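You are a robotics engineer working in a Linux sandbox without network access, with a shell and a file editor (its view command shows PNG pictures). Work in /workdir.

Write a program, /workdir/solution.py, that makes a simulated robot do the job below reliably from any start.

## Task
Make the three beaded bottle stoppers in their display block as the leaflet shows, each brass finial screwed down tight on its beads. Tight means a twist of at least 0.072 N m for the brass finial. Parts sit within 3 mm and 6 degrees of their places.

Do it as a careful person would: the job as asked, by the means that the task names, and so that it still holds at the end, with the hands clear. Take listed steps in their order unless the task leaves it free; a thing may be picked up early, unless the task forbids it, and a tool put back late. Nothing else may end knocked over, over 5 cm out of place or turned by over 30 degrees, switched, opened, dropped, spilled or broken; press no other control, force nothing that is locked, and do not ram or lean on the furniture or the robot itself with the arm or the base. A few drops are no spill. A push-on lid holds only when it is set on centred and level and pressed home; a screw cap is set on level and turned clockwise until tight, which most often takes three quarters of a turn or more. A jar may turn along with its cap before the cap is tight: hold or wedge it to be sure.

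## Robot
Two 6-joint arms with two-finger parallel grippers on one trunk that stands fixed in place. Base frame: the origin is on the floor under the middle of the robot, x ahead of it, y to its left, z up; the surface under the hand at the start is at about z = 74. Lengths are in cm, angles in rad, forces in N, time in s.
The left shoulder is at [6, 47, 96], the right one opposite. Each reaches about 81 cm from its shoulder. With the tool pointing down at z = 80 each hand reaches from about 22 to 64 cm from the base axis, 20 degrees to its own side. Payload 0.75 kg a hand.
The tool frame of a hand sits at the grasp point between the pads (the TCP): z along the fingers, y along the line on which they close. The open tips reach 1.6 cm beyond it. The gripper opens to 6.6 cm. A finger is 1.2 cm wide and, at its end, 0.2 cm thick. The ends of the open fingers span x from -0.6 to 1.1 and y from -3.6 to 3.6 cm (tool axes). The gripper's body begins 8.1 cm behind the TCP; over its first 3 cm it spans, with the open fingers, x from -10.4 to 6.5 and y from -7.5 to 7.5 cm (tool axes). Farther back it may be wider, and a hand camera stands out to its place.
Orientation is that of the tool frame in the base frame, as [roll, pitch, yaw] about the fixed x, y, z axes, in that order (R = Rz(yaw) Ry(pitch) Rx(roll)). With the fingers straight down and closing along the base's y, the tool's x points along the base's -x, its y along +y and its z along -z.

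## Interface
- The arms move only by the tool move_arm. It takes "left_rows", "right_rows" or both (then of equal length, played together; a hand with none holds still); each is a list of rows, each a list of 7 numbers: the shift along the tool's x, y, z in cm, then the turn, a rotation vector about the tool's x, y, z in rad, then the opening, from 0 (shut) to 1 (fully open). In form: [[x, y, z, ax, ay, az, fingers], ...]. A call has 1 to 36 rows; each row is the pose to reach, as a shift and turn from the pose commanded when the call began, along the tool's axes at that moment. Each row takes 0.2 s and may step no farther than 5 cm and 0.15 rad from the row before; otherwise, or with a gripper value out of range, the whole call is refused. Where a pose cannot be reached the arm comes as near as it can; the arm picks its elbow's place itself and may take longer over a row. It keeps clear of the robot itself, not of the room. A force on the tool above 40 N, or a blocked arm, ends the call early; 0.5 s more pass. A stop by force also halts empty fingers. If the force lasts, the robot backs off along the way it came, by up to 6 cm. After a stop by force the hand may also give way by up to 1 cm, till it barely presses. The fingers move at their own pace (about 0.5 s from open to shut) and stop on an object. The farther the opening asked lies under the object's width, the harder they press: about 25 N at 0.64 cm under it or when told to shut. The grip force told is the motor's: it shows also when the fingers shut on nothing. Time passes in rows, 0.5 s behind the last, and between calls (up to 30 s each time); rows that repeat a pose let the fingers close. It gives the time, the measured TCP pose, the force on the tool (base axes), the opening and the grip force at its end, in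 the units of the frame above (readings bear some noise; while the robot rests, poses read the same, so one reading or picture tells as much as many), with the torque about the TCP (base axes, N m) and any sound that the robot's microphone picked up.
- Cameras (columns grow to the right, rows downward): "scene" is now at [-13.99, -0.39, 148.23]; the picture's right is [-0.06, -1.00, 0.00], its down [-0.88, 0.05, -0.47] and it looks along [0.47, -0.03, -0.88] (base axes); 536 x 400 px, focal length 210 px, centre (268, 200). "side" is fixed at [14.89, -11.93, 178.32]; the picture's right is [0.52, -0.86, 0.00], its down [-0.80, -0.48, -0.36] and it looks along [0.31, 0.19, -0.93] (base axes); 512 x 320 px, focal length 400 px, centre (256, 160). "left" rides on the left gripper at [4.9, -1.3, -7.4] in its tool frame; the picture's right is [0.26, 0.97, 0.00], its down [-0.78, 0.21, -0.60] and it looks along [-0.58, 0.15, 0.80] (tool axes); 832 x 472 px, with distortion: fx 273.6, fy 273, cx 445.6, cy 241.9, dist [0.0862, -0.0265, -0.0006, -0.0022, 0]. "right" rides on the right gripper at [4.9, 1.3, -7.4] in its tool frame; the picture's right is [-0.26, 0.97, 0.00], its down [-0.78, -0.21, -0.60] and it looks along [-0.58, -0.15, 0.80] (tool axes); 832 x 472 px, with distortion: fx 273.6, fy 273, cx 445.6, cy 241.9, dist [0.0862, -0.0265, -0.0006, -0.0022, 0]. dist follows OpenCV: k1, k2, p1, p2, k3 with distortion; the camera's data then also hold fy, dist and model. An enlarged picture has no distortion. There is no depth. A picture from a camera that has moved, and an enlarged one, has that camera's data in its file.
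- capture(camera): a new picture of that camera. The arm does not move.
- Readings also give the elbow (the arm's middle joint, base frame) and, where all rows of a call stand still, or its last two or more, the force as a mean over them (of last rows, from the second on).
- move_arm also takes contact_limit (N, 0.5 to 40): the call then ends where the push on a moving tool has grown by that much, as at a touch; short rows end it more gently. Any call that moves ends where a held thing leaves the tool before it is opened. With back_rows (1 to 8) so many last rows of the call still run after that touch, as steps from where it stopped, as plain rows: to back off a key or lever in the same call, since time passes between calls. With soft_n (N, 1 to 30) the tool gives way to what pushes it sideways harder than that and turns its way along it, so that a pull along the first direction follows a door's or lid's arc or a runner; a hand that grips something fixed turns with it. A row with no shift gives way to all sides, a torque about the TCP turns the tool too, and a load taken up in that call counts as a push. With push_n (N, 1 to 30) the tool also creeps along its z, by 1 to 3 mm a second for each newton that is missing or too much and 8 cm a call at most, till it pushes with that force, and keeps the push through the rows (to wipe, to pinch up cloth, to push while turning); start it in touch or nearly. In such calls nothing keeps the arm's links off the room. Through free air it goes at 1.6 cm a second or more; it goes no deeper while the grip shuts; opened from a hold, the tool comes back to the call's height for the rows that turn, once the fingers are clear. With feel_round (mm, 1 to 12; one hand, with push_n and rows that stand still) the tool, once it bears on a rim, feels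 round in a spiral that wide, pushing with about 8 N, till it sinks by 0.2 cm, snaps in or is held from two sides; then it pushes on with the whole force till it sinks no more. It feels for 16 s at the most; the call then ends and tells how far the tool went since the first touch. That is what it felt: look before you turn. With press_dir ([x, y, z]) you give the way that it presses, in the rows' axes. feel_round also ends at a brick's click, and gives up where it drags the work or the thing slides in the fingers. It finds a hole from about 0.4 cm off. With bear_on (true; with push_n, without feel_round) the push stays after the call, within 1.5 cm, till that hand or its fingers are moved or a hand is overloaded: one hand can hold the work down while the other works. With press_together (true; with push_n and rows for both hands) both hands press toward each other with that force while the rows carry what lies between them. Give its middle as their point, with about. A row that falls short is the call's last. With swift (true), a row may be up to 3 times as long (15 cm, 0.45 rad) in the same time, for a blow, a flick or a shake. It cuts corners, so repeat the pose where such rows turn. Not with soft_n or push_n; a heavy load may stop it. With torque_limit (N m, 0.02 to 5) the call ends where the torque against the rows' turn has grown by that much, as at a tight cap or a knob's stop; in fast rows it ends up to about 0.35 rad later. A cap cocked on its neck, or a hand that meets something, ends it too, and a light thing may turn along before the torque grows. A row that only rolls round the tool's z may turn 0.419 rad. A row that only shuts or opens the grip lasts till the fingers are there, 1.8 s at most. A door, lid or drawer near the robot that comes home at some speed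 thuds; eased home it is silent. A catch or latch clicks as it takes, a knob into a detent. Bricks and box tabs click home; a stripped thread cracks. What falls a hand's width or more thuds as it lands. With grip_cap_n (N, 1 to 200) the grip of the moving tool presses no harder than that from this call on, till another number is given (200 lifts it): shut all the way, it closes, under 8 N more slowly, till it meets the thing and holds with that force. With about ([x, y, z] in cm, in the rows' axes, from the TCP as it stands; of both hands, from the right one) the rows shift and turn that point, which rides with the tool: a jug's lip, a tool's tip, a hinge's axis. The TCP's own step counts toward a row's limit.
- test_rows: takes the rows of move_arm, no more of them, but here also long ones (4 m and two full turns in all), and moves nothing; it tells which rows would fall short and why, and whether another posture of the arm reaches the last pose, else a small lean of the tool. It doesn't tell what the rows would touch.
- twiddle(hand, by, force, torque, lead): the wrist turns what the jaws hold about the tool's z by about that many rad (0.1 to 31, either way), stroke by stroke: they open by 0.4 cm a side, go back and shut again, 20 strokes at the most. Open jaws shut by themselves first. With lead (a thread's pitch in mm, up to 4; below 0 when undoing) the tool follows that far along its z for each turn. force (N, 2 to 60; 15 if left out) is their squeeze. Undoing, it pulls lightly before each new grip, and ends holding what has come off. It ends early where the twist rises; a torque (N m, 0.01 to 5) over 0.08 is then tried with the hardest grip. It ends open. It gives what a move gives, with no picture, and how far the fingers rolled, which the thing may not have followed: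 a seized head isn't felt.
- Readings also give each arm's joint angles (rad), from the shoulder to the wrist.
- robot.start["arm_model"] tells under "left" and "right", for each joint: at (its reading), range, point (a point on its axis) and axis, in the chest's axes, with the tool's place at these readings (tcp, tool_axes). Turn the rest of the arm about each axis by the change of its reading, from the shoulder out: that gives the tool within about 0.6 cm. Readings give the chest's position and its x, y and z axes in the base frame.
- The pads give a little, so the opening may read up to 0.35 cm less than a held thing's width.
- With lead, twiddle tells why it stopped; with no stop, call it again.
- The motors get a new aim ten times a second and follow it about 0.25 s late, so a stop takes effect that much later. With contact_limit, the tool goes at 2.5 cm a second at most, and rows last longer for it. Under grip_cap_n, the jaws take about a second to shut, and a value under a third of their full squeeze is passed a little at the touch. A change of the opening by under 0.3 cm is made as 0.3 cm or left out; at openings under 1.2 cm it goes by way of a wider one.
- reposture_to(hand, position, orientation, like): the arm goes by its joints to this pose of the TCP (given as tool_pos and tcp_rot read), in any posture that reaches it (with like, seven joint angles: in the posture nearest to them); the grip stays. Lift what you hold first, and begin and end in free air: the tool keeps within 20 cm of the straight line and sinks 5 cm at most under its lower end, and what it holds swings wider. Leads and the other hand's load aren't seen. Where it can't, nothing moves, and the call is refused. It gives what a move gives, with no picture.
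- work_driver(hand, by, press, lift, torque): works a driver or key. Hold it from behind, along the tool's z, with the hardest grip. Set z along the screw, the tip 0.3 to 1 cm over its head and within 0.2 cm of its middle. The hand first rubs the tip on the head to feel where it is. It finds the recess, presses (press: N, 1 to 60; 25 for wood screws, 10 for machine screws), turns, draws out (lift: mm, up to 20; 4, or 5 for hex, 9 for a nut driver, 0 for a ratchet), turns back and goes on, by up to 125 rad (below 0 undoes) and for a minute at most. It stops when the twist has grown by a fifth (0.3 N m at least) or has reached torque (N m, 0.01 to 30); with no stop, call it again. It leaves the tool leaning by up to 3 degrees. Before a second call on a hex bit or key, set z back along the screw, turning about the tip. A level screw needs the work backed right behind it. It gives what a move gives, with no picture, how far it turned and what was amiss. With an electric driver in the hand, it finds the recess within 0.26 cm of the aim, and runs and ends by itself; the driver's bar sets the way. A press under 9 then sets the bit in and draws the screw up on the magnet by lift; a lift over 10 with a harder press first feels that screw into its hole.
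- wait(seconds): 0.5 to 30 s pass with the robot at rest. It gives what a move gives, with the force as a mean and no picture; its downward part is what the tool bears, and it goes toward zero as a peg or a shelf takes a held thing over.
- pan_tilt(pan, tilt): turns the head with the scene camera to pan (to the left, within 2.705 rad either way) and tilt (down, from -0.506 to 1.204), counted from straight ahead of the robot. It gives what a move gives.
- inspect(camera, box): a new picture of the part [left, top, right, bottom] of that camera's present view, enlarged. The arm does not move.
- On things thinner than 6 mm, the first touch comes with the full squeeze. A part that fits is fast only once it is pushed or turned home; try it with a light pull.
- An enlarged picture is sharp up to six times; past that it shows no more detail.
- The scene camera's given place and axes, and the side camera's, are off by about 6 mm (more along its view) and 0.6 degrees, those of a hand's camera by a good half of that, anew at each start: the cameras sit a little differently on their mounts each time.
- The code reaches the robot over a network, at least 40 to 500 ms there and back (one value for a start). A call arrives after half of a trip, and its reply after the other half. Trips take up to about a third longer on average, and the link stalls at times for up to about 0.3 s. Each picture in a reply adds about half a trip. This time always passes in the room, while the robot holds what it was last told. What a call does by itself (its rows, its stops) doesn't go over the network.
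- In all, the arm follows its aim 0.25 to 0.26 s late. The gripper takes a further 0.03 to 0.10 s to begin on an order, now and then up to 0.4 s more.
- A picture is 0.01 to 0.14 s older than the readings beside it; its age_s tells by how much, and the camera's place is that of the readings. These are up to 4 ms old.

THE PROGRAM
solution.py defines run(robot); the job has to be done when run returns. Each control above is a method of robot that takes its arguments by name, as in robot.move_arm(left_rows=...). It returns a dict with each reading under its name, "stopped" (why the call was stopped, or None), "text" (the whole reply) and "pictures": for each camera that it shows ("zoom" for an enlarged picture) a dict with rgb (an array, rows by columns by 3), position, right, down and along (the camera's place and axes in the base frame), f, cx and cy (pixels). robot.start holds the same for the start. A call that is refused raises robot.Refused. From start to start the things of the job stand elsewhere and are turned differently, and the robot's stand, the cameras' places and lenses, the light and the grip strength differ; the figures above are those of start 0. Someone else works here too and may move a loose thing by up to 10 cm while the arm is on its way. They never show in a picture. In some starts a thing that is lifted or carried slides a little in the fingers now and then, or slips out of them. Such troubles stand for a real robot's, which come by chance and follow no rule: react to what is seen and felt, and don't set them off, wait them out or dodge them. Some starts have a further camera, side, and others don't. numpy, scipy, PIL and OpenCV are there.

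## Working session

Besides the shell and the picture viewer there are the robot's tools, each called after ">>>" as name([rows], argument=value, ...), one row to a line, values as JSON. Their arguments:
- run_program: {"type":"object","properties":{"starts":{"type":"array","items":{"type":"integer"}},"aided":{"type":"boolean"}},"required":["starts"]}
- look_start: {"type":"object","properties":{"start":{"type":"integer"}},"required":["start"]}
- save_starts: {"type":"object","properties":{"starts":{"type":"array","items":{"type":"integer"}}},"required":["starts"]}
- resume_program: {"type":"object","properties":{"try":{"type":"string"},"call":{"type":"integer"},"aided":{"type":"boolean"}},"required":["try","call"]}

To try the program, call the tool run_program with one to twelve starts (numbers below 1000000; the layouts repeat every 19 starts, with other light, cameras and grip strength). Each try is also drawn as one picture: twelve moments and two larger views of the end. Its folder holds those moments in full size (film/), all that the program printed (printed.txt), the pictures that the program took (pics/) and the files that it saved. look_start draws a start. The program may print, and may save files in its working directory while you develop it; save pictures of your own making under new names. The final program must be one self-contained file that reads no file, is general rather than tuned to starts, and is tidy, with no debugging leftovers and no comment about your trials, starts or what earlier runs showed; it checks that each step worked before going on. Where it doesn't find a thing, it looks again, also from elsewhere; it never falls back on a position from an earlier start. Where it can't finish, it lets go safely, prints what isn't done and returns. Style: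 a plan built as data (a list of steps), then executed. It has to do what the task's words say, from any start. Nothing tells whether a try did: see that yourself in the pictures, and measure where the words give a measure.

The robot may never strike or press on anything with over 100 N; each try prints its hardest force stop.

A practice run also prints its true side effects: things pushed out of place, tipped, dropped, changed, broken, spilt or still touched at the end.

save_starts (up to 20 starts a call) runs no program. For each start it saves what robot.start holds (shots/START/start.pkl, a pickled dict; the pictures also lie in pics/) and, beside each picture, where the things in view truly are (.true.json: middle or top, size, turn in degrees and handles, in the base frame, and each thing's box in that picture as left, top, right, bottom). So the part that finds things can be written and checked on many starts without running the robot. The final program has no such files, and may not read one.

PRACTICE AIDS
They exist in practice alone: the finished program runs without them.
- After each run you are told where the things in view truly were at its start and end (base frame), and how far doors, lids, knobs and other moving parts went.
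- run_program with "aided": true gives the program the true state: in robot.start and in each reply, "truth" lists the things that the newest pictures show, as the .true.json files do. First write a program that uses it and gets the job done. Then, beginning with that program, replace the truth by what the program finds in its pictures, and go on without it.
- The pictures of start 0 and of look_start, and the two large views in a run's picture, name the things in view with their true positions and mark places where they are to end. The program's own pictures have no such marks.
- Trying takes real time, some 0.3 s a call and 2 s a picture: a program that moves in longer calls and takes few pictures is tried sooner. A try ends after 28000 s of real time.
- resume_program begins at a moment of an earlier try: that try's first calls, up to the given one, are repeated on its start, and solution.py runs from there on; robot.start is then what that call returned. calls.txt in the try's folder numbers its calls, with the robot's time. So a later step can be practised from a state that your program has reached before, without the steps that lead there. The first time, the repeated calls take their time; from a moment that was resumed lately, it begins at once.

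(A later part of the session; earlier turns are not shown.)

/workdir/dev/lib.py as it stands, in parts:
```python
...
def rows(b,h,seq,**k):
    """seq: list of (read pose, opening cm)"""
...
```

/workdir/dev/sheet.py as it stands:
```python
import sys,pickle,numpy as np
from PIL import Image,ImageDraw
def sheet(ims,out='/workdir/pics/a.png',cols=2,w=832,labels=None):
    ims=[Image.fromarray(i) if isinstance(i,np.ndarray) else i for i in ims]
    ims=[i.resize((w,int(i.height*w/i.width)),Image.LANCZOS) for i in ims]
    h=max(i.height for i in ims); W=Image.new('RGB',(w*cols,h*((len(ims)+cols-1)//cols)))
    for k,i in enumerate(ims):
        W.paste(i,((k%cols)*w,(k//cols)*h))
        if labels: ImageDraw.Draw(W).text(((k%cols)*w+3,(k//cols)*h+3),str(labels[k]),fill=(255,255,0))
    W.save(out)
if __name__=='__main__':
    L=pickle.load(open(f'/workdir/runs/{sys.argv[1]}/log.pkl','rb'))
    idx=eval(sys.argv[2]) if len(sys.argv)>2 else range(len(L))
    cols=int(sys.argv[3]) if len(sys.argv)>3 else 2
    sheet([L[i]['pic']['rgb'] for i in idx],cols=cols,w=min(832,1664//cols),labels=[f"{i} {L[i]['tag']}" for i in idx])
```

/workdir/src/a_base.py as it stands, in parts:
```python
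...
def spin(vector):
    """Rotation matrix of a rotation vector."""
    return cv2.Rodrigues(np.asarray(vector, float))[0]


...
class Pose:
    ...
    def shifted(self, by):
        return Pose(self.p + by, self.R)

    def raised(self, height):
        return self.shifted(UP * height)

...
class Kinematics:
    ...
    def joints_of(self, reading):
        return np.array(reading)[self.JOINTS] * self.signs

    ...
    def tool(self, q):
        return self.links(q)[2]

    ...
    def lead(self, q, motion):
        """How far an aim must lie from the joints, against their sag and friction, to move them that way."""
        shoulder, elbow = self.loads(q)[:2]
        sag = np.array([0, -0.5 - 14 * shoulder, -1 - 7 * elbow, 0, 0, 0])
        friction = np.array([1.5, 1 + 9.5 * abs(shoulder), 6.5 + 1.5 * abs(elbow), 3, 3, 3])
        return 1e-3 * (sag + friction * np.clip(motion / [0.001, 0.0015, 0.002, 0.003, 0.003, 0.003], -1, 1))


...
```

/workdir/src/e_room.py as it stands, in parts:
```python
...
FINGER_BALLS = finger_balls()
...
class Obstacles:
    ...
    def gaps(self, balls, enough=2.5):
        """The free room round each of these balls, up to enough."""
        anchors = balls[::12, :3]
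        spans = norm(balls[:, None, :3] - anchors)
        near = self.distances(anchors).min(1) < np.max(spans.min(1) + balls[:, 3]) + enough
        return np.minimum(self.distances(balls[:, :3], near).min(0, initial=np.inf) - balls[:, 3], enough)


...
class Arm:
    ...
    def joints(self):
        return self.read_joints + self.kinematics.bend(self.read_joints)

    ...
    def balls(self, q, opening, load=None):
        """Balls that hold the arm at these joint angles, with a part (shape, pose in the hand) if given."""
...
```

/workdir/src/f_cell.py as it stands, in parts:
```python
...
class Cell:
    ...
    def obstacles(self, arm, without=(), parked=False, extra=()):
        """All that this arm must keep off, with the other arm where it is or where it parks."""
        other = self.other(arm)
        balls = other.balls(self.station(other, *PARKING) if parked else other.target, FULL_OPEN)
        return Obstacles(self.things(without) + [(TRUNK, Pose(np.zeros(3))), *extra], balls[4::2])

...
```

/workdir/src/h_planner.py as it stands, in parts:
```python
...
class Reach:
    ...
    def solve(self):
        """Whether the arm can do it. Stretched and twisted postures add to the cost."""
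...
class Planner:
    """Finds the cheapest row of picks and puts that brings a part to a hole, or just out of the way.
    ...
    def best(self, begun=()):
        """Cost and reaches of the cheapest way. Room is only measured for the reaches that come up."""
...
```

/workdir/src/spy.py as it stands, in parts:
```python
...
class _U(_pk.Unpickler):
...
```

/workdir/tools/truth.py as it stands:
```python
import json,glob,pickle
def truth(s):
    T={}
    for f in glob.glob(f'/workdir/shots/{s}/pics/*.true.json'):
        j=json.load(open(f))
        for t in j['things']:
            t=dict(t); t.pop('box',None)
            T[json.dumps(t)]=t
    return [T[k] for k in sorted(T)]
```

```bash
cd /workdir/runs; grep -v "spot?\|stem? " 023_start42/log.txt | cut -c1-230 | head -150
```

```text
  80  103.7 block [0, 0.22, 0.19, 0.73]
  80  103.7 board [0, 0.73, 0.51]
  80  103.7 leaflet [0, 0.82]
  80  103.7 cube [{'teal': 0.06, 'purple': 0.31, 'pink': 0.4}, {'teal': 0.3, 'purple': 0.04, 'pink': 0.24}, {'teal': 0.35, 'purple': 0.2, 'pink': 0.01}]
  80  103.7 round [{'white': 0.02, 'yellow': 0.26, 'blue': 0.27}, {'white': 0.29, 'yellow': 0.05, 'blue': 0.58}, {'white': 0.35, 'yellow': 0.59, 'blue': 0.06}]
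  80  103.7 barrel [{'pink': 0.01, 'teal': 0.36, 'white': 0.15}, {'pink': 0.39, 'teal': 0.05, 'white': 0.27}, {'pink': 0.15, 'teal': 0.21, 'white': 0.02}]
  80  103.7 design [['teal cube', 'white round', 'pink barrel'], ['purple cube', 'yellow round', 'teal barrel'], ['pink cube', 'blue round', 'white barrel']] block [52.21 -3.55 79.65]
  80  103.7    teal cube (array([40.64, 34.08, 76.19]), array([0., 0., 1.]))
  80  103.7    purple cube (array([47.72, 10.99, 76.35]), array([0., 0., 1.]))
  80  103.7    pink cube (array([44.25,  2.3 , 76.35]), array([0., 0., 1.]))
  80  103.7    white round (array([30.69, 39.6 , 74.97]), array([0., 0., 1.]))
  80  103.7    yellow round (array([43.72, 10.97, 76.34]), array([0., 0., 1.]))
  80  103.7    blue round (array([44.63, 19.88, 76.34]), array([0., 0., 1.]))
  80  103.7    pink barrel (array([33.02, 13.13, 76.27]), array([0., 0., 1.]))
  80  103.7    teal barrel (array([39.01,  8.15, 76.32]), array([0., 0., 1.]))
  80  103.7    white barrel (array([25.9 , -3.28, 75.06]), array([0., 0., 1.]))
  80  103.7    steel stem (array([ 52.35, -22.52,  76.79]), array([1.  , 0.01, 0.01]))
  80  103.7    brass finial (array([35.06, -8.35, 76.38]), array([0., 0., 1.]))
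  80  103.7    steel stem (array([ 52.37, -28.72,  76.82]), array([1.  , 0.01, 0.  ]))
  80  103.7    brass finial (array([ 53.51, -38.66,  76.41]), array([0., 0., 1.]))
  80  103.7    steel stem (array([ 52.51, -34.95,  76.74]), array([1.  , 0.  , 0.02]))
  80  103.7    brass finial (array([ 33.22, -33.08,  76.35]), array([0., 0., 1.]))
  80  103.7 ==== STEP 0 make room cpu 55
  80  103.7 ==== STEP 1 put on the steel stem (middle stopper) cpu 55
  80  103.7 way steel stem R(0,-20) >(45,70)
  82  137.0 examine steel stem [(0.72, 'steel stem')] [ 52.51 -28.73  76.84] [ 0.14 -0.01  0.01] [1.   0.01 0.02]
  82  137.0 way steel stem R(0,-20) >(45,69)
  88  145.3 gripped steel stem 2.89 [-1.02  0.05  0.31] [-1.04  0.    0.22]
  92  152.1    base [(0.68, array([-0.1 , -0.04, -0.04])), (0.68, array([ 0.06, -0.05, -0.22]))]
  92  152.1    part 0.6 [-0.39  0.28 -0.33 -0.17 -0.01 -0.02]
  97  158.7    above [-0.05  0.09 -0.02]  | true [52.1, -4.1, 85.2] yaw -46.0 tilt 1
  98  160.4    lowered [-0.05 -0.05  0.15] [-2.9, -2.2, 0.5]
  99  161.8    lowered [ 0.05 -0.02 -0.04] [-2.7, -2.2, 1.0]
 103  164.6    base [(0.76, array([-0.15, -0.07, -0.02])), (0.59, array([ 0.12, -0.14, -0.27]))]
 103  164.6    part 0.77 [ -0.12  -0.43 -11.72  -0.2   -0.1   -0.12]
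 103  164.6    confirm 0.77 [-0.05 -0.03 -0.1 ]  | true [52.0, -4.0, 81.5] yaw -46.0 tilt 0
 103  164.6 ==== STEP 2 put on the purple cube (middle stopper) cpu 60
 103  164.6 way purple cube L(-119,35) >(-45,35)
 106  176.3 examine purple cube [(0.76, 'purple cube')] [47.81 10.99 76.35] [ 0.09 -0.   -0.  ] [ 0.86 -0.51  0.  ]
 106  176.3 way purple cube L(149,-15) >(-45,75)
 108  182.4 examine purple cube [(0.86, 'purple cube')] [47.64 10.86 76.23] [-0.17 -0.13 -0.12] [0. 0. 1.]
 108  182.4 way purple cube L(-120,35) >(-45,35)
 110  188.8 examine purple cube [(0.77, 'purple cube')] [47.82 11.06 76.38] [0.18 0.2  0.15] [0. 0. 1.]
 110  188.8 way purple cube L(-119,35) >(-45,35)
 116  196.7 gripped purple cube 1.82 [ 0.03 -0.1   1.17] [0.22 0.   0.95]
 120  203.3    base [(0.71, array([-0.06, -0.02, -0.05])), (0.69, array([-0.24, -0.12,  0.08]))]
 120  203.3    part 0.72 [-0.6   0.74 -2.2   0.61 -0.5  -0.05]
 125  209.9    above [ 0.09  0.08 -0.14]  | true [51.8, -4.1, 88.3] yaw 132.0 tilt 1 stem [51.9, -4.0, 81.5] yaw -46.0 tilt 0
 126  211.5    lowered [-0.03  0.03  0.1 ] [0.8, -1.1, 1.2]
 127  213.8    lowered [ 0.02 -0.04  0.22] [0.2, -0.5, 1.5]
 131  216.8    base [(0.73, array([-0.05,  0.03, -0.07])), (0.67, array([-0.2 , -0.06,  0.05]))]
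 131  216.8    part 0.77 [-0.08 -1.36 -1.19 -0.02  0.03  0.02]
 131  216.8    confirm 0.77 [-0.01  0.03  0.1 ]  | true [52.0, -4.0, 81.7] yaw 132.0 tilt 0 stem [51.9, -4.0, 81.5] yaw -46.0 tilt 0
 131  216.8 ==== STEP 3 put on the yellow round (middle stopper) cpu 66
 131  216.8 way yellow round R(60,35) >(45,35)
 134  230.7 examine yellow round [(0.82, 'yellow round')] [43.7  10.96 76.27] [-0.02 -0.01 -0.07] [0. 0. 1.]
 134  230.7 way yellow round R(60,35) >(45,35)
 139  238.1 gripped yellow round 2.11 [0.29 0.05 0.91] [0.22 0.   0.95]
 143  242.5    base [(0.65, array([-0.16,  0.  , -0.  ])), (0.63, array([-0.24,  0.37, -0.1 ]))]
 143  242.5    part 0.79 [ 0.96  0.01 -0.16 -0.18 -0.06  0.07]
 148  248.9    above [ 0.02 -0.04 -0.04]  | true [51.9, -3.9, 88.1] yaw -105.0 tilt 1 stem [51.9, -4.0, 81.5] yaw -46.0 tilt 0
 149  250.5    lowered [ 0.01  0.03 -0.01] [1.2, 1.0, 1.0]
 150  252.2    lowered [ 0.09  0.04 -0.04] [0.3, 0.5, 1.2]
 154  254.8    base [(0.68, array([-0.12,  0.04, -0.07])), (0.66, array([-0.16,  0.27, -0.17]))]
 154  254.8    part 0.79 [ 0.06 -0.36  1.89 -0.09  0.08  0.03]
 154  254.8    confirm 0.79 [0.02 0.05 0.09]  | true [52.0, -3.9, 83.5] yaw -105.0 tilt 0 stem [52.0, -4.0, 81.5] yaw -45.0 tilt 0
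 154  254.8 ==== STEP 4 put on the teal barrel (middle stopper) cpu 70
 154  254.8 way teal barrel R(60,30) >(45,30)
 156  260.4 examine teal barrel [(0.18, 'teal cube'), (0.8, 'teal barrel')] [39.06  8.23 76.21] [ 0.05  0.08 -0.1 ] [0. 0. 1.]
 156  260.4 way teal barrel R(60,30) >(45,30)
 159  265.7 gripped teal barrel 1.56 [ 0.27 -0.03  0.92] [0.22 0.   0.95]
 163  270.3    base [(0.7, array([-0.07,  0.13,  0.06])), (0.63, array([-0.04,  0.07, -0.17]))]
 163  270.3    part 0.67 [ 0.82 -1.23 -0.04 -0.19 -0.03  0.13]
 168  276.6    above [ 0.11 -0.06  0.07]  | true [51.9, -3.8, 88.0] yaw -24.0 tilt 1 stem [52.0, -4.0, 81.5] yaw -45.0 tilt 0
 169  278.3    lowered [-0.09 -0.03  0.13] [0.5, 1.1, 1.3]
 170  279.6    lowered [-0.03 -0.    0.08] [0.6, 1.8, 1.3]
 174  282.3    base [(0.62, array([-0.11,  0.11,  0.03])), (0.62, array([-0.12,  0.12, -0.15]))]
 174  282.3    part 0.73 [ 0.12  0.04  3.34 -0.1   0.11  0.  ]
 174  282.3    confirm 0.73 [ 0.02  0.03 -0.02]  | true [51.9, -3.9, 85.3] yaw -24.0 tilt 0 stem [52.0, -4.0, 81.5] yaw -45.0 tilt 0
 174  282.3 ==== STEP 5 put on the brass finial (middle stopper) cpu 73
 174  282.3 way brass finial R(30,35) >(45,35)
 176  295.1 examine brass finial [(0.83, 'brass finial')] [ 33.3  -33.04  76.32] [ 0.08  0.04 -0.03] [0. 0. 1.]
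 176  295.1 way brass finial R(30,35) >(45,35)
 179  300.2 gripped brass finial 1.43 [0.21 0.09 1.06] [0.22 0.   1.08]
 183  306.2    base [(0.67, array([-0.1 ,  0.15, -0.04])), (0.62, array([-0.05,  0.02, -0.18]))]
 183  306.2    part 0.64 [-0.28 -1.15 -0.04 -0.01  0.16 -0.03]
 188  312.6    above [-0.1  -0.06 -0.22]  | true [52.0, -3.9, 88.2] yaw -156.0 tilt 2 stem [52.0, -4.0, 81.5] yaw -45.0 tilt 0
 189  314.3    lowered [ 0.08 -0.17  0.28] [-0.1, -0.9, 4.0]
 191  314.3    base [(0.67, array([-0.03,  0.01, -0.01])), (0.57, array([-0.03, -0.06, -0.17]))]
 191  314.3    part 0.67 [ 0.8  -1.45  0.04  0.03 -0.03  0.01]
 191  314.3    set on [ 0.06 -0.04 -0.13]  | true [52.0, -4.1, 87.5] yaw -157.0 tilt 1 stem [52.0, -4.1, 81.5] yaw -47.0 tilt 0
 192  317.7    turned -59.99999999999999  | true [52.1, -4.0, 87.5] yaw 143.0 tilt 1 stem [52.1, -4.0, 81.5] yaw -52.0 tilt 1
 196  320.6    base [(0.65, array([ 0.03,  0.11, -0.04])), (0.59, array([ 0.03,  0.04, -0.2 ]))]
 196  320.6    part 0.77 [  0.29   0.52 -14.26   0.07   0.06  -0.02]
 196  320.6    confirm 0.77 [ 0.04 -0.04  0.02]  | true [52.0, -4.0, 87.5] yaw 143.0 tilt 0 stem [52.0, -4.0, 81.5] yaw -52.0 tilt 0
 196  320.6 ==== STEP 6 screw down (middle stopper) cpu 83
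 196  320.6 swings [('left', 15, -15), ('left', 37, -37), ('left', 0, 0), ('right', 52, -52), ('right', 60, -60), ('right', 0, 0)] right [ 0.47  0.44 -0.77]
 199  325.1    turn collar [(0.77, -22), (0.76, 38), (0.76, 38), (0.76, 38)]
 199  325.1    turn cube [(0.43, 11), (0.73, 38), (0.63, 41), (0.46, 55)]
 199  325.1    base [(0.69, array([-0.04,  0.12,  0.01])), (0.61, array([-0.01,  0.07, -0.19]))]
 199  325.1    part 0.78 [0.   0.   0.   0.01 0.07 0.03]
 199  325.1    watch gap 0.47 followed 5 [0.01 0.07 0.48]  | true [52.0, -4.0, 87.5] yaw 143.0 tilt 0 stem [52.0, -4.0, 81.5] yaw -52.0 tilt 0
 202  329.9    turn collar [(0.81, -21), (0.62, 38), (0.8, 39), (0.8, 39)]
 202  329.9    turn cube [(0.34, 5), (0.73, 37), (0.73, 38), (0.46, 65)]
 202  329.9    base [(0.63, array([-0.02,  0.08,  0.02]))]
 202  329.9    part 0.71 [ 0.    0.    0.   -0.02  0.03  0.07]
 202  329.9    watch gap 0.50 followed 0 [-0.02  0.03  0.52]  | true [52.0, -4.0, 87.5] yaw 143.0 tilt 0 stem [52.0, -4.0, 81.5] yaw -52.0 tilt 0
 207  335.9    hold 1.48 0.05
 211  345.1    turn collar [(0.79, 9), (0.79, 9), (0.3, 33), (0.8, 69)]
 211  345.1    turn cube [(0.28, -5), (0.73, 37), (0.71, 40), (0.51, 63)]
 211  345.1    base [(0.65, array([-0.01,  0.01, -0.01]))]
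 211  345.1    part 0.74 [ 0.    0.    0.   -0.06 -0.1   0.08]
 211  345.1    watch gap 0.54 followed 90 [-0.06 -0.1   0.53]  | true [52.0, -4.0, 87.4] yaw 21.0 tilt 0 stem [52.0, -4.0, 81.5] yaw -142.0 tilt 0
 216  351.2    hold 1.48 0.05
 220  360.2    turn collar [(0.77, -4), (0.77, -4), (0.32, 40), (0.76, 56)]
 220  360.2    turn cube [(0.58, -31), (0.59, 40), (0.65, 51), (0.69, 59)]
 220  360.2    base [(0.71, array([-0.1 ,  0.01,  0.  ]))]
 220  360.2    part 0.73 [ 0.    0.    0.   -0.11 -0.1   0.08]
 220  360.2    watch gap 0.53 followed 70 [-0.11 -0.1   0.53]  | true [51.9, -4.0, 87.4] yaw -98.0 tilt 0 stem [51.9, -4.0, 81.5] yaw 146.0 tilt 0
 225  366.4    hold 1.46 0.03
 229  375.6    turn collar [(0.76, 21), (0.73, 21), (0.77, 22), (0.77, 22)]
 229  375.6    turn cube [(0.46, -2), (0.67, 46), (0.68, 49), (0.67, 53)]
 229  375.6    base [(0.68, array([-0.09, -0.04,  0.02]))]
 229  375.6    part 0.72 [ 0.    0.    0.   -0.13 -0.12  0.06]
 229  375.6    watch gap 0.49 followed 98 [-0.13 -0.12  0.51]  | true [51.9, -4.1, 87.4] yaw 141.0 tilt 0 stem [51.9, -4.1, 81.5] yaw 51.0 tilt 0
 233  380.6    hold 1.48 0.05
 237  389.8    turn collar [(0.81, -21), (0.21, 17), (0.81, 39), (0.81, 39)]
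 237  389.8    turn cube [(0.69, 1), (0.76, 10), (0.63, 13), (0.54, 88)]
 237  389.8    base [(0.61, array([-0.04, -0.02, -0.03]))]
 237  389.8    part 0.74 [ 0.    0.    0.   -0.07 -0.15  0.05]
 237  389.8    watch gap 0.53 followed 41 [-0.07 -0.15  0.5 ]  | true [52.0, -4.1, 87.4] yaw 20.0 tilt 0 stem [52.0, -4.1, 81.5] yaw 8.0 tilt 0
 241  395.0    hold 1.48 0.05
 245  404.5    turn collar [(0.74, 20), (0.74, 20), (0.73, 20), (0.73, 21)]
 245  404.5    turn cube [(0.71, -11), (0.62, 2), (0.39, 47), (0.72, 78)]
 245  404.5    base [(0.67, array([-0.05, -0.02, -0.02]))]
 245  404.5    part 0.7 [ 0.    0.    0.   -0.12 -0.12  0.03]
 245  404.5    watch gap 0.50 followed 20 [-0.12 -0.12  0.48]  | true [51.9, -4.1, 87.4] yaw -99.0 tilt 0 stem [51.9, -4.1, 81.5] yaw -10.0 tilt 0
 246  406.3    hold 1.43 0.0
 250  415.7    turn collar [(0.71, 21), (0.72, 21), (0.72, 22), (0.72, 22)]
 250  415.7    turn cube [(0.66, 12), (0.63, 17), (0.67, 24), (0.6, 86)]
 250  415.7    base [(0.63, array([-0.12,  0.04, -0.02]))]
 250  415.7    part 0.73 [ 0.    0.    0.   -0.14 -0.08  0.  ]
 250  415.7    watch gap 0.47 followed 57 [-0.14 -0.08  0.45]  | true [51.9, -4.0, 87.4] yaw 140.0 tilt 0 stem [51.9, -4.0, 81.5] yaw -69.0 tilt 0
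 255  421.7    hold 1.48 0.05
 259  431.0    turn collar [(0.73, -12), (0.73, -12), (0.58, 45), (0.72, 48)]
 259  431.0    turn cube [(0.54, 1), (0.45, 1), (0.65, 73), (0.73, 76)]
 259  431.0    base [(0.59, array([-0.15,  0.09, -0.04]))]
 259  431.0    part 0.74 [ 0.    0.    0.   -0.14 -0.1   0.02]
 259  431.0    watch gap 0.51 followed 36 [-0.14 -0.1   0.47]  | true [51.9, -4.0, 87.4] yaw 18.0 tilt 0 stem [51.9, -4.0, 81.5] yaw -103.0 tilt 0
 262  434.9    hold 1.48 0.05
```

View /workdir/runs/023_start42/film.png

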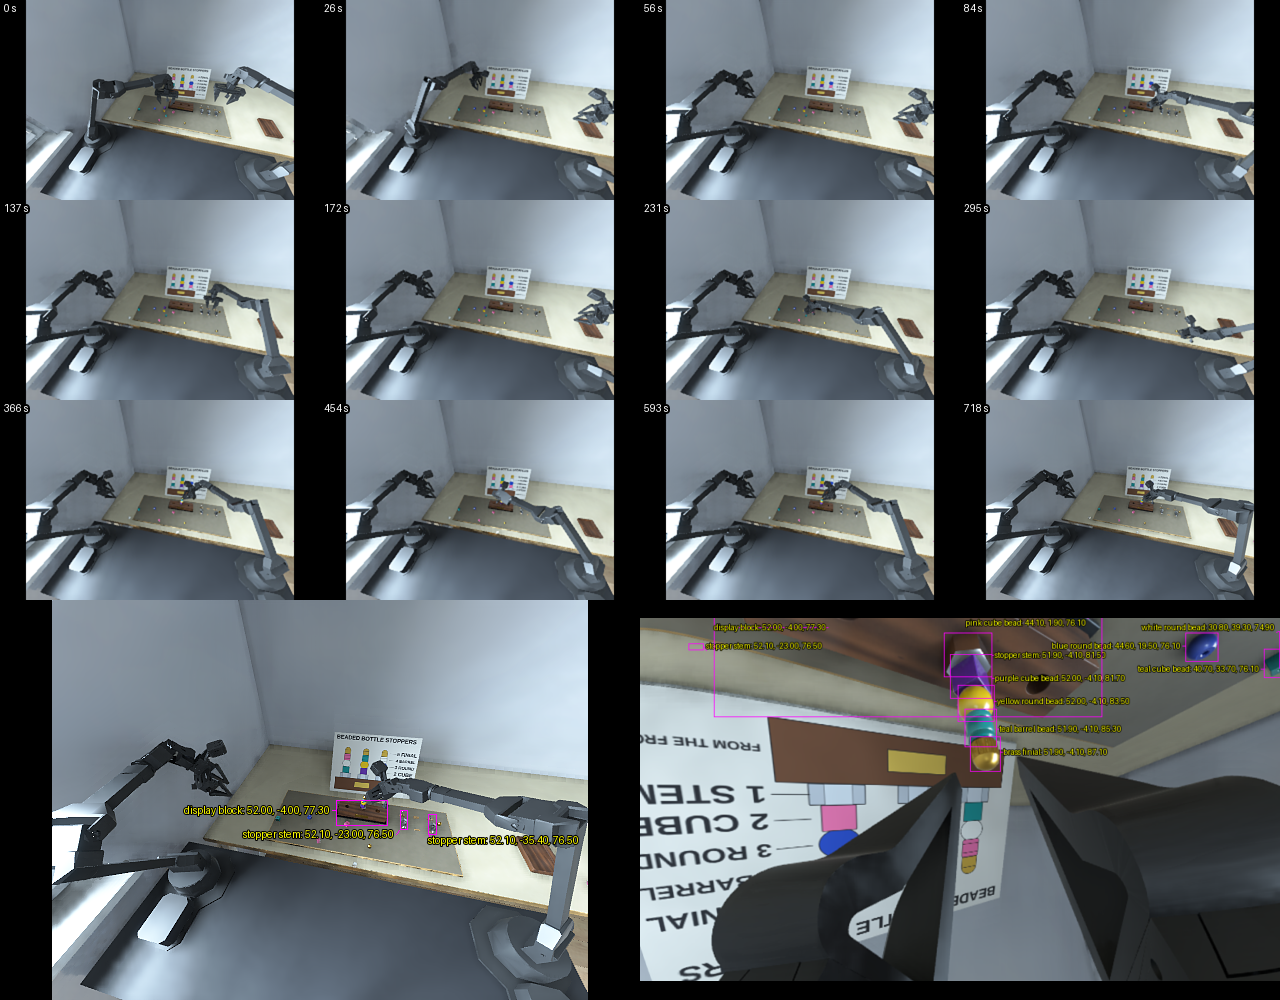

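```bash
cd /workdir/runs; grep "watch\|hold \|!!\|TROUBLE\|====" 023_start42/log.txt | cut -c1-200 | tail -n 56 | grep -v "hold 1.4[3-8]"; echo; grep -v "spot?\|stem? " 023_start38/log.txt | cut -c1-230 | sed -n '24,70p'
```

```text
 220  360.2    watch gap 0.53 followed 70 [-0.11 -0.1   0.53]  | true [51.9, -4.0, 87.4] yaw -98.0 tilt 0 stem [51.9, -4.0, 81.5] yaw 146.0 tilt 0
 229  375.6    watch gap 0.49 followed 98 [-0.13 -0.12  0.51]  | true [51.9, -4.1, 87.4] yaw 141.0 tilt 0 stem [51.9, -4.1, 81.5] yaw 51.0 tilt 0
 237  389.8    watch gap 0.53 followed 41 [-0.07 -0.15  0.5 ]  | true [52.0, -4.1, 87.4] yaw 20.0 tilt 0 stem [52.0, -4.1, 81.5] yaw 8.0 tilt 0
 245  404.5    watch gap 0.50 followed 20 [-0.12 -0.12  0.48]  | true [51.9, -4.1, 87.4] yaw -99.0 tilt 0 stem [51.9, -4.1, 81.5] yaw -10.0 tilt 0
 250  415.7    watch gap 0.47 followed 57 [-0.14 -0.08  0.45]  | true [51.9, -4.0, 87.4] yaw 140.0 tilt 0 stem [51.9, -4.0, 81.5] yaw -69.0 tilt 0
 259  431.0    watch gap 0.51 followed 36 [-0.14 -0.1   0.47]  | true [51.9, -4.0, 87.4] yaw 18.0 tilt 0 stem [51.9, -4.0, 81.5] yaw -103.0 tilt 0
 266  444.2    watch gap 0.42 followed 16 [-0.11 -0.11  0.46]  | true [51.9, -4.0, 87.3] yaw -101.0 tilt 0 stem [51.9, -4.0, 81.5] yaw -120.0 tilt 0
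 274  458.5    watch gap 0.41 followed 53 [-0.11 -0.15  0.41]  | true [51.9, -4.0, 87.3] yaw 139.0 tilt 0 stem [51.9, -4.0, 81.5] yaw -168.0 tilt 0
 282  472.7    watch gap 0.45 followed 80 [-0.14 -0.13  0.41]  | true [51.9, -4.0, 87.3] yaw 18.0 tilt 0 stem [51.9, -4.0, 81.5] yaw 178.0 tilt 0
 287  483.6    watch gap 0.40 followed 67 [-0.09 -0.1   0.38]  | true [51.9, -4.0, 87.3] yaw -100.0 tilt 0 stem [51.9, -4.0, 81.5] yaw 115.0 tilt 0
 296  499.2    watch gap 0.28 followed 9 [-0.14 -0.09  0.33]  | true [51.9, -4.1, 87.3] yaw 140.0 tilt 0 stem [51.9, -4.1, 81.5] yaw 111.0 tilt 0
 301  510.5    watch gap 0.32 followed 23 [-0.15 -0.15  0.34]  | true [51.9, -4.1, 87.3] yaw 18.0 tilt 0 stem [51.9, -4.1, 81.5] yaw 84.0 tilt 0
 308  523.6    watch gap 0.30 followed 46 [-0.13 -0.12  0.31]  | true [51.9, -4.1, 87.2] yaw -101.0 tilt 0 stem [51.9, -4.1, 81.5] yaw 36.0 tilt 0
 317  538.9    watch gap 0.35 followed 50 [-0.12 -0.15  0.32]  | true [51.9, -4.1, 87.2] yaw 139.0 tilt 0 stem [51.9, -4.1, 81.5] yaw -12.0 tilt 0
 322  550.1    watch gap 0.34 followed 53 [-0.15 -0.1   0.3 ]  | true [51.9, -4.1, 87.2] yaw 18.0 tilt 0 stem [51.9, -4.1, 81.5] yaw -67.0 tilt 0
 328  562.2    watch gap 0.29 followed 47 [-0.13 -0.14  0.3 ]  | true [51.9, -4.0, 87.2] yaw -101.0 tilt 0 stem [51.9, -4.0, 81.5] yaw -112.0 tilt 0
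 335  575.4    watch gap 0.26 followed 41 [-0.13 -0.17  0.28]  | true [51.9, -4.0, 87.2] yaw 139.0 tilt 0 stem [51.9, -4.0, 81.5] yaw -154.0 tilt 0
 344  590.7    watch gap 0.25 followed 34 [-0.13 -0.15  0.26]  | true [51.9, -4.1, 87.2] yaw 17.0 tilt 0 stem [51.9, -4.1, 81.5] yaw 173.0 tilt 0
 351  604.0    watch gap 0.26 followed 56 [-0.14 -0.13  0.21]  | true [51.9, -4.0, 87.2] yaw -102.0 tilt 0 stem [51.9, -4.0, 81.5] yaw 116.0 tilt 0
 356  615.0    watch gap 0.21 followed 22 [-0.06 -0.39  0.3 ]  | true [52.0, -4.0, 87.1] yaw 139.0 tilt 0 stem [52.0, -4.0, 81.5] yaw 93.0 tilt 0
 365  630.7    watch gap 0.25 followed 106 [-0.14 -0.14  0.21]  | true [51.9, -4.1, 87.1] yaw 17.0 tilt 0 stem [51.9, -4.1, 81.5] yaw -10.0 tilt 0
 371  642.8    watch gap 0.02 followed 47 [-0.11  0.29 -0.04]  | true [51.9, -4.1, 87.1] yaw -102.0 tilt 0 stem [51.9, -4.1, 81.5] yaw -59.0 tilt 0
 377  655.0    watch gap 0.20 followed 92 [-0.13 -0.06  0.21]  | true [51.9, -4.0, 87.1] yaw 139.0 tilt 0 stem [51.9, -4.0, 81.5] yaw -150.0 tilt 0
 383  667.1    watch gap 0.19 followed 42 [-0.11 -0.17  0.19]  | true [51.9, -4.1, 87.1] yaw 17.0 tilt 0 stem [51.9, -4.1, 81.5] yaw 169.0 tilt 0
 388  678.0    watch gap 0.14 followed 36 [-0.14 -0.15  0.17]  | true [51.9, -4.1, 87.1] yaw -102.0 tilt 0 stem [51.9, -4.1, 81.5] yaw 131.0 tilt 0
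 394  690.1    watch gap 0.20 followed 18 [-0.12 -0.14  0.16]  | true [51.9, -4.0, 87.1] yaw 138.0 tilt 0 stem [51.9, -4.0, 81.5] yaw 112.0 tilt 0
 399  701.1    watch gap 0.17 followed 43 [-0.17 -0.14  0.13]  | true [51.9, -4.1, 87.1] yaw 16.0 tilt 0 stem [51.9, -4.1, 81.5] yaw 71.0 tilt 0
 405  713.4    watch gap 0.11 followed 103 [-0.18 -0.11  0.12]  | true [51.9, -4.1, 87.1] yaw -105.0 tilt 0 stem [51.9, -4.1, 81.5] yaw -30.0 tilt 0
 407  718.3 ==== END

  80  121.1 ==== STEP 1 put on the steel stem (middle stopper) cpu 55
  80  121.1 way steel stem R(0,-20) >(45,70)
  82  154.6 examine steel stem [(0.64, 'steel stem')] [ 51.75 -24.34  76.55] [ 0.05 -0.02  0.2 ] [ 1.   -0.    0.07]
  82  154.6 way steel stem R(0,-15) >(30,71)
  85  160.2 gripped steel stem 2.9 [-1.05  0.04  0.36] [-1.06  0.    0.26]
  89  166.7    base [(0.74, array([ 0.03,  0.08, -0.02])), (0.68, array([ 0.22, -0.06, -0.06]))]
  89  166.7    part 0.61 [-1.51  2.16 -0.12  0.14  0.21 -0.19]
  94  174.7    above [-0.04 -0.01 -0.08]  | true [52.0, 1.0, 85.2] yaw -61.0 tilt 0
  95  176.5    lowered [-0.01 -0.05 -0.06] [-3.1, -1.6, 1.5]
  96  178.2    lowered [-0.05 -0.05 -0.11] [-1.8, -2.1, 0.7]
 100  181.3    base [(0.74, array([-0.01,  0.02,  0.07])), (0.68, array([ 0.27, -0.1 , -0.1 ]))]
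 100  181.3    part 0.69 [ 0.07 -0.01 11.45 -0.06 -0.01 -0.01]
 100  181.3    confirm 0.69 [-0.04 -0.03 -0.08]  | true [52.0, 1.0, 81.5] yaw -61.0 tilt 0
 100  181.3 ==== STEP 2 put on the purple cube (middle stopper) cpu 62
 100  181.3 way purple cube L(-84,30) >(-45,30)
 103  194.4 examine purple cube [(0.83, 'purple cube')] [40.32  1.47 75.89] [ 0.04 -0.19 -0.14] [0. 0. 1.]
 103  194.4 way purple cube L(-83,30) >(-45,30)
 109  203.6 gripped purple cube 1.8 [0.37 0.21 1.04] [0.22 0.   0.95]
 113  208.9    base [(0.75, array([-0.06, -0.01, -0.07])), (0.65, array([-0.12, -0.16, -0.03]))]
 113  208.9    part 0.76 [ 0.38 -0.13  0.01 -0.15  0.15  0.03]
 118  216.6    above [ 0.1  -0.04  0.31]  | true [51.9, 1.1, 87.6] yaw -136.0 tilt 0 stem [52.0, 1.0, 81.5] yaw -61.0 tilt 0
 119  218.5    lowered [-0.09  0.02 -0.02] [0.8, -0.7, 1.7]
 120  221.0    lowered [-0.1   0.04  0.07] [-0.1, -0.5, 1.7]
 124  224.1    base [(0.77, array([-0.12,  0.05, -0.1 ])), (0.63, array([-0.13, -0.07, -0.03]))]
 124  224.1    part 0.77 [ 0.27 -1.52 -1.73 -0.14  0.08  0.  ]
 124  224.1    confirm 0.77 [-0.06  0.05  0.1 ]  | true [51.9, 1.1, 81.7] yaw -137.0 tilt 0 stem [51.9, 1.1, 81.5] yaw -60.0 tilt 0
 124  224.1 ==== STEP 3 put on the yellow round (middle stopper) cpu 64
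 124  224.1 way yellow round L(-60,30) >(-45,30)
 124  224.1 TROUBLE put on the yellow round (middle stopper) no clear way for the left arm
 124  224.1 way yellow round L(-45,30) >(-60,30)
 124  224.1 TROUBLE put on the yellow round (middle stopper) no clear way for the left arm
 124  224.1 way yellow round L(-75,35) >(-45,35)
 124  224.1 TROUBLE put on the yellow round (middle stopper) no clear way for the left arm
 124  224.1 way yellow round L(30,35) >(-45,35)
 124  224.1 TROUBLE put on the yellow round (middle stopper) no clear way for the left arm
 124  224.1 way yellow round L(-60,25) >(-45,25)
 124  224.1 TROUBLE put on the yellow round (middle stopper) no clear way for the left arm
 124  224.1 way yellow round L(75,30) >(-45,30)
 124  224.1 TROUBLE put on the yellow round (middle stopper) no clear way for the left arm
 124  224.1 ==== STEP 4 put on the teal barrel (middle stopper) cpu 72
 124  224.1 ==== STEP 5 put on the brass finial (middle stopper) cpu 72
 124  224.1 ==== STEP 6 screw down (middle stopper) cpu 72
 124  224.1 ==== END
```

```bash
cd /workdir/src; cat > ck.py <<'E'
# load a checkpoint offline
import glob,os,sys
os.chdir('/tmp')
for f in sorted(glob.glob('/workdir/src/[a-j]_*.py'))+['/workdir/src/spy.py','/workdir/src/dv.py']: exec(compile(open(f).read(),f,'exec'))
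def load(run,k):
    global SPY
    SPY=None
    n,(job,plan,first,undone)=_U(open(f'/workdir/runs/{run}/ck/{k:02d}.pkl','rb')).load(); return job,plan
E
cat > t21.py <<'E'
exec(open('/workdir/src/ck.py').read())
job,plan=load('023_start38',3); cell=job.cell; arm=cell.arms[0]; p=plan[3].parts[0]
way=Planner(cell,p,1).best()[1]; goal=way[0].joints[1]; O=cell.obstacles(arm); K=arm.kinematics
def gap(q,w=3.6): g=O.gaps(arm.balls(q,w)); return round(g.min(),2),g.argmin()
print(gap(arm.target),gap(goal),len(FINGER_BALLS))
for q in (arm.target,goal):
    T=K.tool(q); print([gap(K.solve(T.raised(h),q)) if K.solve(T.raised(h),q) is not None else None for h in (1,2,3,4,6,8)],[gap(K.solve(T.shifted(-h*T.axis),q)) if K.solve(T.shifted(-h*T.axis),q) is not None else None for h in (1,2,3,4,6)])
E
python3 t21.py
cat > t22.py <<'E'
exec(open('/workdir/src/ck.py').read())
job,plan=load('023_start42',7); d=pickle.load(open('/workdir/runs/023_start42/spy.pkl','rb')); L=d['log']
A={a.hand:a for a in job.cell.arms}; aimed={}; prev={}
def told(r,h): return Pose(np.array(r[h+'_tool_pos']),Rotation.from_euler('xyz',r[h+'_tcp_rot']).as_matrix())
for n,(name,k,r) in enumerate(L):
    if name=='reposture_to': aimed[k['hand']]=Pose(np.array(k['position']),Rotation.from_euler('xyz',k['orientation']).as_matrix())
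    if name!='move_arm': continue
    h=list(k)[0].split('_')[0]; rows=k[h+'_rows']; K=A[h].kinematics
    aimed[h]=aimed[h]@Pose(np.array(rows[-1][:3]),spin(rows[-1][3:6])); q0=K.joints_of(r[h+'_joint angles']); q=K.solve(told(r,h),q0,-1); c=K.solve(aimed[h],q0,-1)
    if h in prev and (120<n<126 or 143<n<149 or 163<n<169 or 183<n<189 or 202<n<208 or 211<n<217): print(n,h,len(rows),'dc',((c-prev[h][0])*1e3).round(1),'dq',((q-prev[h][1])*1e3).round(1),'c-q',((c-q)*1e3).round(1),'model sag',(K.lead(q,np.zeros(6))*1e3).round(1)[1:3],'fr',((K.lead(q,np.ones(6))-K.lead(q,np.zeros(6)))*1e3).round(1)[1:3])
    prev[h]=(c,q)
E
python3 t22.py
```

```text
(1.6, 0) (1.78, 2) 40
[(1.6, 0), (1.6, 0), (1.76, 0), (2.31, 1), (2.5, 0), (2.5, 0)] [(1.86, 0), (2.2, 0), (2.5, 0), (2.5, 0), (2.5, 0)]
[(2.5, 0), (2.5, 0), (2.5, 0), (2.5, 0), (2.5, 0), (2.5, 0)] [(2.5, 0), (2.5, 0), (2.5, 0), (2.5, 0), (2.5, 0)]
121 left 4 dc [ -6.9 -63.4  96.   28.7 -60.9 -15.8] dq [ -6.6 -15.   63.3  25.6 -42.6 -10.6] c-q [ -2.  -42.9  -1.1   3.6  -5.3  -4.3] model sag [-23.6  -9.5] fr [16.7  8.3]
122 left 2 dc [ 4.8 -2.2  2.7 -2.  -2.7  2.9] dq [-0.  -1.8  5.2  0.5 -5.4 -0.6] c-q [  2.8 -43.4  -3.6   1.1  -2.6  -0.8] model sag [-23.6  -9.5] fr [16.7  8.3]
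123 left 2 dc [ 1.8 -1.6  0.9 -0.4 -0.1  0.8] dq [-0.  -1.7  1.9  4.8  2.  -2.6] c-q [  4.6 -43.2  -4.6  -4.1  -4.7   2.6] model sag [-23.6  -9.5] fr [16.6  8.3]
124 left 2 dc [ 1.8 -1.  -5.7 -4.8 -2.2  3.6] dq [ 1.5 -0.  -1.7 -4.2  1.5  4.3] c-q [  4.9 -44.2  -8.7  -4.7  -8.3   1.8] model sag [-23.6  -9.5] fr [16.7  8.3]
125 left 2 dc [ 1.3 -1.   6.7  2.6 -2.  -4.7] dq [ 2.5 -6.   4.7 -3.  -7.7 -0.2] c-q [  3.7 -39.2  -6.7   0.9  -2.6  -2.6] model sag [-23.5  -9.5] fr [16.6  8.3]
144 right 3 dc [ 11.4  52.  -29.5 -29.    0.9  26.1] dq [ 14.9  19.  -14.2 -29.9  -1.7  29.1] c-q [  0.7   1.7 -31.2  -2.5   6.2   1.5] model sag [-21.6  -9.2] fr [15.3  8.3]
145 right 2 dc [-3.7  2.7 -3.9  2.4  6.2 -4.7] dq [-0.8  5.8 -8.  -2.4  6.  -0. ] c-q [ -2.1  -1.3 -27.1   2.4   6.5  -3.1] model sag [-21.6  -9.2] fr [15.3  8.3]
146 right 2 dc [-0.4  0.7 -1.1  3.1 -0.7 -0.4] dq [-0.1  0.8 -1.4  0.1  0.6 -0.2] c-q [ -2.4  -1.4 -26.8   5.3   5.1  -3.3] model sag [-21.6  -9.2] fr [15.3  8.3]
147 right 2 dc [-0.4 -2.9  0.5  0.5 -0.3 -0.1] dq [-0.3  0.5 -4.9  3.   7.7 -2.9] c-q [ -2.5  -4.8 -21.3   2.9  -2.8  -0.5] model sag [-21.7  -9.2] fr [15.4  8.3]
148 right 2 dc [ 0.1 -4.6 16.5 -3.4 -6.4  3.6] dq [-0.1 -0.4  4.8 -1.3 -9.6  0.6] c-q [-2.3 -9.  -9.6  0.8  0.4  2.5] model sag [-21.7  -9.2] fr [15.4  8.3]
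164 right 3 dc [  3.1  63.1 -36.3   4.1  30.5   6.7] dq [  5.1  25.1 -25.1  13.7  25.5   3.7] c-q [  3.2  -8.9 -18.   -6.3   4.3   5.6] model sag [-22.3  -9.3] fr [15.8  8.3]
165 right 2 dc [ 2.4  1.1 -2.1 -8.   1.5  3.7] dq [ 0.5  1.4 -3.5 -8.9  4.2  4.4] c-q [  5.   -9.2 -16.5  -5.4   1.6   4.8] model sag [-22.3  -9.3] fr [15.8  8.3]
166 right 2 dc [ 0.3  0.6 -0.8  2.2 -2.7 -4.2] dq [ 3.   3.2 -9.6 -5.7  3.8  3. ] c-q [  2.3 -11.8  -7.7   2.5  -4.9  -2.4] model sag [-22.4  -9.3] fr [15.8  8.3]
167 right 2 dc [ -3.7 -31.9  19.1   5.3  -4.5  -3.5] dq [ 0.2  0.1  4.8  3.7 -7.4 -1.2] c-q [ -1.6 -43.8   6.6   4.1  -1.9  -4.6] model sag [-22.4  -9.3] fr [15.8  8.3]
168 right 2 dc [-0.8 -0.8  0.9 -1.2  7.4 -0.6] dq [-0.5 -0.7  2.6  1.7  5.3 -2. ] c-q [ -1.9 -43.9   4.9   1.2   0.1  -3.2] model sag [-22.3  -9.3] fr [15.8  8.3]
184 right 3 dc [ -5.4  13.    2.1  31.   -2.7 -18.6] dq [ -1.4  10.4   2.5  36.9  -6.  -25. ] c-q [ -2.5  -5.8 -10.8   1.6   1.1  -0.1] model sag [-21.5  -9.2] fr [15.3  8.2]
185 right 2 dc [ -0.5   0.6 -12.8  -9.1   6.8   9.6] dq [-0.1 -0.2  1.5 -8.3  1.2 10.5] c-q [ -2.9  -5.  -25.1   0.8   6.7  -0.9] model sag [-21.5  -9.1] fr [15.3  8.2]
186 right 2 dc [-0.4  0.7 -2.6  2.3  2.  -3.1] dq [-2.1  0.2 -2.6  3.2  2.7 -2.6] c-q [ -1.2  -4.5 -25.1  -0.1   6.1  -1.4] model sag [-21.5  -9.2] fr [15.3  8.2]
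187 right 2 dc [ 3.1  0.6 -1.7 -3.8  1.1  3.4] dq [-0.2  2.6 -3.7 -1.5  0.9  1. ] c-q [  2.1  -6.6 -23.1  -2.4   6.2   1.1] model sag [-21.6  -9.2] fr [15.3  8.2]
188 right 2 dc [  0.6 -25.2   2.8  -0.1  -0.   -0.4] dq [  1.8   0.2 -10.8  -8.5   9.9   8.5] c-q [  0.9 -32.   -9.5   6.   -3.7  -7.8] model sag [-21.6  -9.2] fr [15.3  8.3]
203 right 2 dc [ -0.9 -37.   21.6   8.   -4.7   2.9] dq [-3.  -4.1 12.   6.5 -5.3 -1.6] c-q [  1.  -43.2  -3.2   4.8  -1.1   5.1] model sag [-23.8  -9. ] fr [16.8  8.2]
204 right 2 dc [  3.4  22.7 -18.8  -2.7   5.3   2.4] dq [-0.6 -1.  -2.2  1.4 -0.1 -0.4] c-q [  5.  -19.5 -19.8   0.7   4.3   7.9] model sag [-23.8  -9. ] fr [16.8  8.2]
205 right 2 dc [ 0.6 11.7 -1.6 -1.8  1.6  1.3] dq [ -0.2   7.7 -15.6  -3.4   8.6   7.8] c-q [  5.8 -15.5  -5.8   2.3  -2.7   1.5] model sag [-23.8  -9.1] fr [16.8  8.2]
206 right 2 dc [  0.7 -35.8  20.4   4.2  -7.4  -7.4] dq [ 4.5 -1.8  7.3  0.7 -7.2 -2.3] c-q [  2.1 -49.5   7.3   5.8  -3.   -3.6] model sag [-23.8  -9. ] fr [16.8  8.2]
207 right 1 dc [0. 0. 0. 0. 0. 0.] dq [ 0.8 -4.8  8.2 -1.9 -6.2  0.6] c-q [  1.3 -44.8  -0.8   7.7   3.2  -4.2] model sag [-23.8  -9.1] fr [16.8  8.2]
212 right 2 dc [ -1.8 -42.1  34.7   6.3 -13.3  -7.2] dq [ -0.3 -19.2  44.   -0.3 -24.7 -12.7] c-q [ -1.7 -41.4  -5.    7.6   2.4  -2. ] model sag [-23.7  -9. ] fr [16.8  8.2]
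213 right 2 dc [ -0.7  36.1 -21.8   1.1   9.8   5.4] dq [ 0.3  3.6 -9.3  1.1  6.1  3.4] c-q [ -2.8  -8.9 -17.4   7.6   6.1  -0.1] model sag [-23.7  -9. ] fr [16.8  8.2]
214 right 2 dc [-0.9  1.2 -2.1 -0.7  1.7 -4. ] dq [-0.8  2.3 -3.9  2.   2.9 -1.7] c-q [ -2.8 -10.  -15.6   4.9   4.8  -2.4] model sag [-23.8  -9. ] fr [16.8  8.2]
215 right 2 dc [-0.6 -2.5 -0.7 -2.2 -0.4  1.7] dq [-2.1 -1.6  2.4  0.3  1.4 -0.6] c-q [ -1.3 -10.9 -18.7   2.3   3.   -0. ] model sag [-23.7  -9. ] fr [16.8  8.2]
216 right 1 dc [0. 0. 0. 0. 0. 0.] dq [ 0.7  0.3 -2.1 -2.6  0.7  5.4] c-q [ -2.  -11.2 -16.6   5.    2.3  -5.4] model sag [-23.7  -9. ] fr [16.8  8.2]
```

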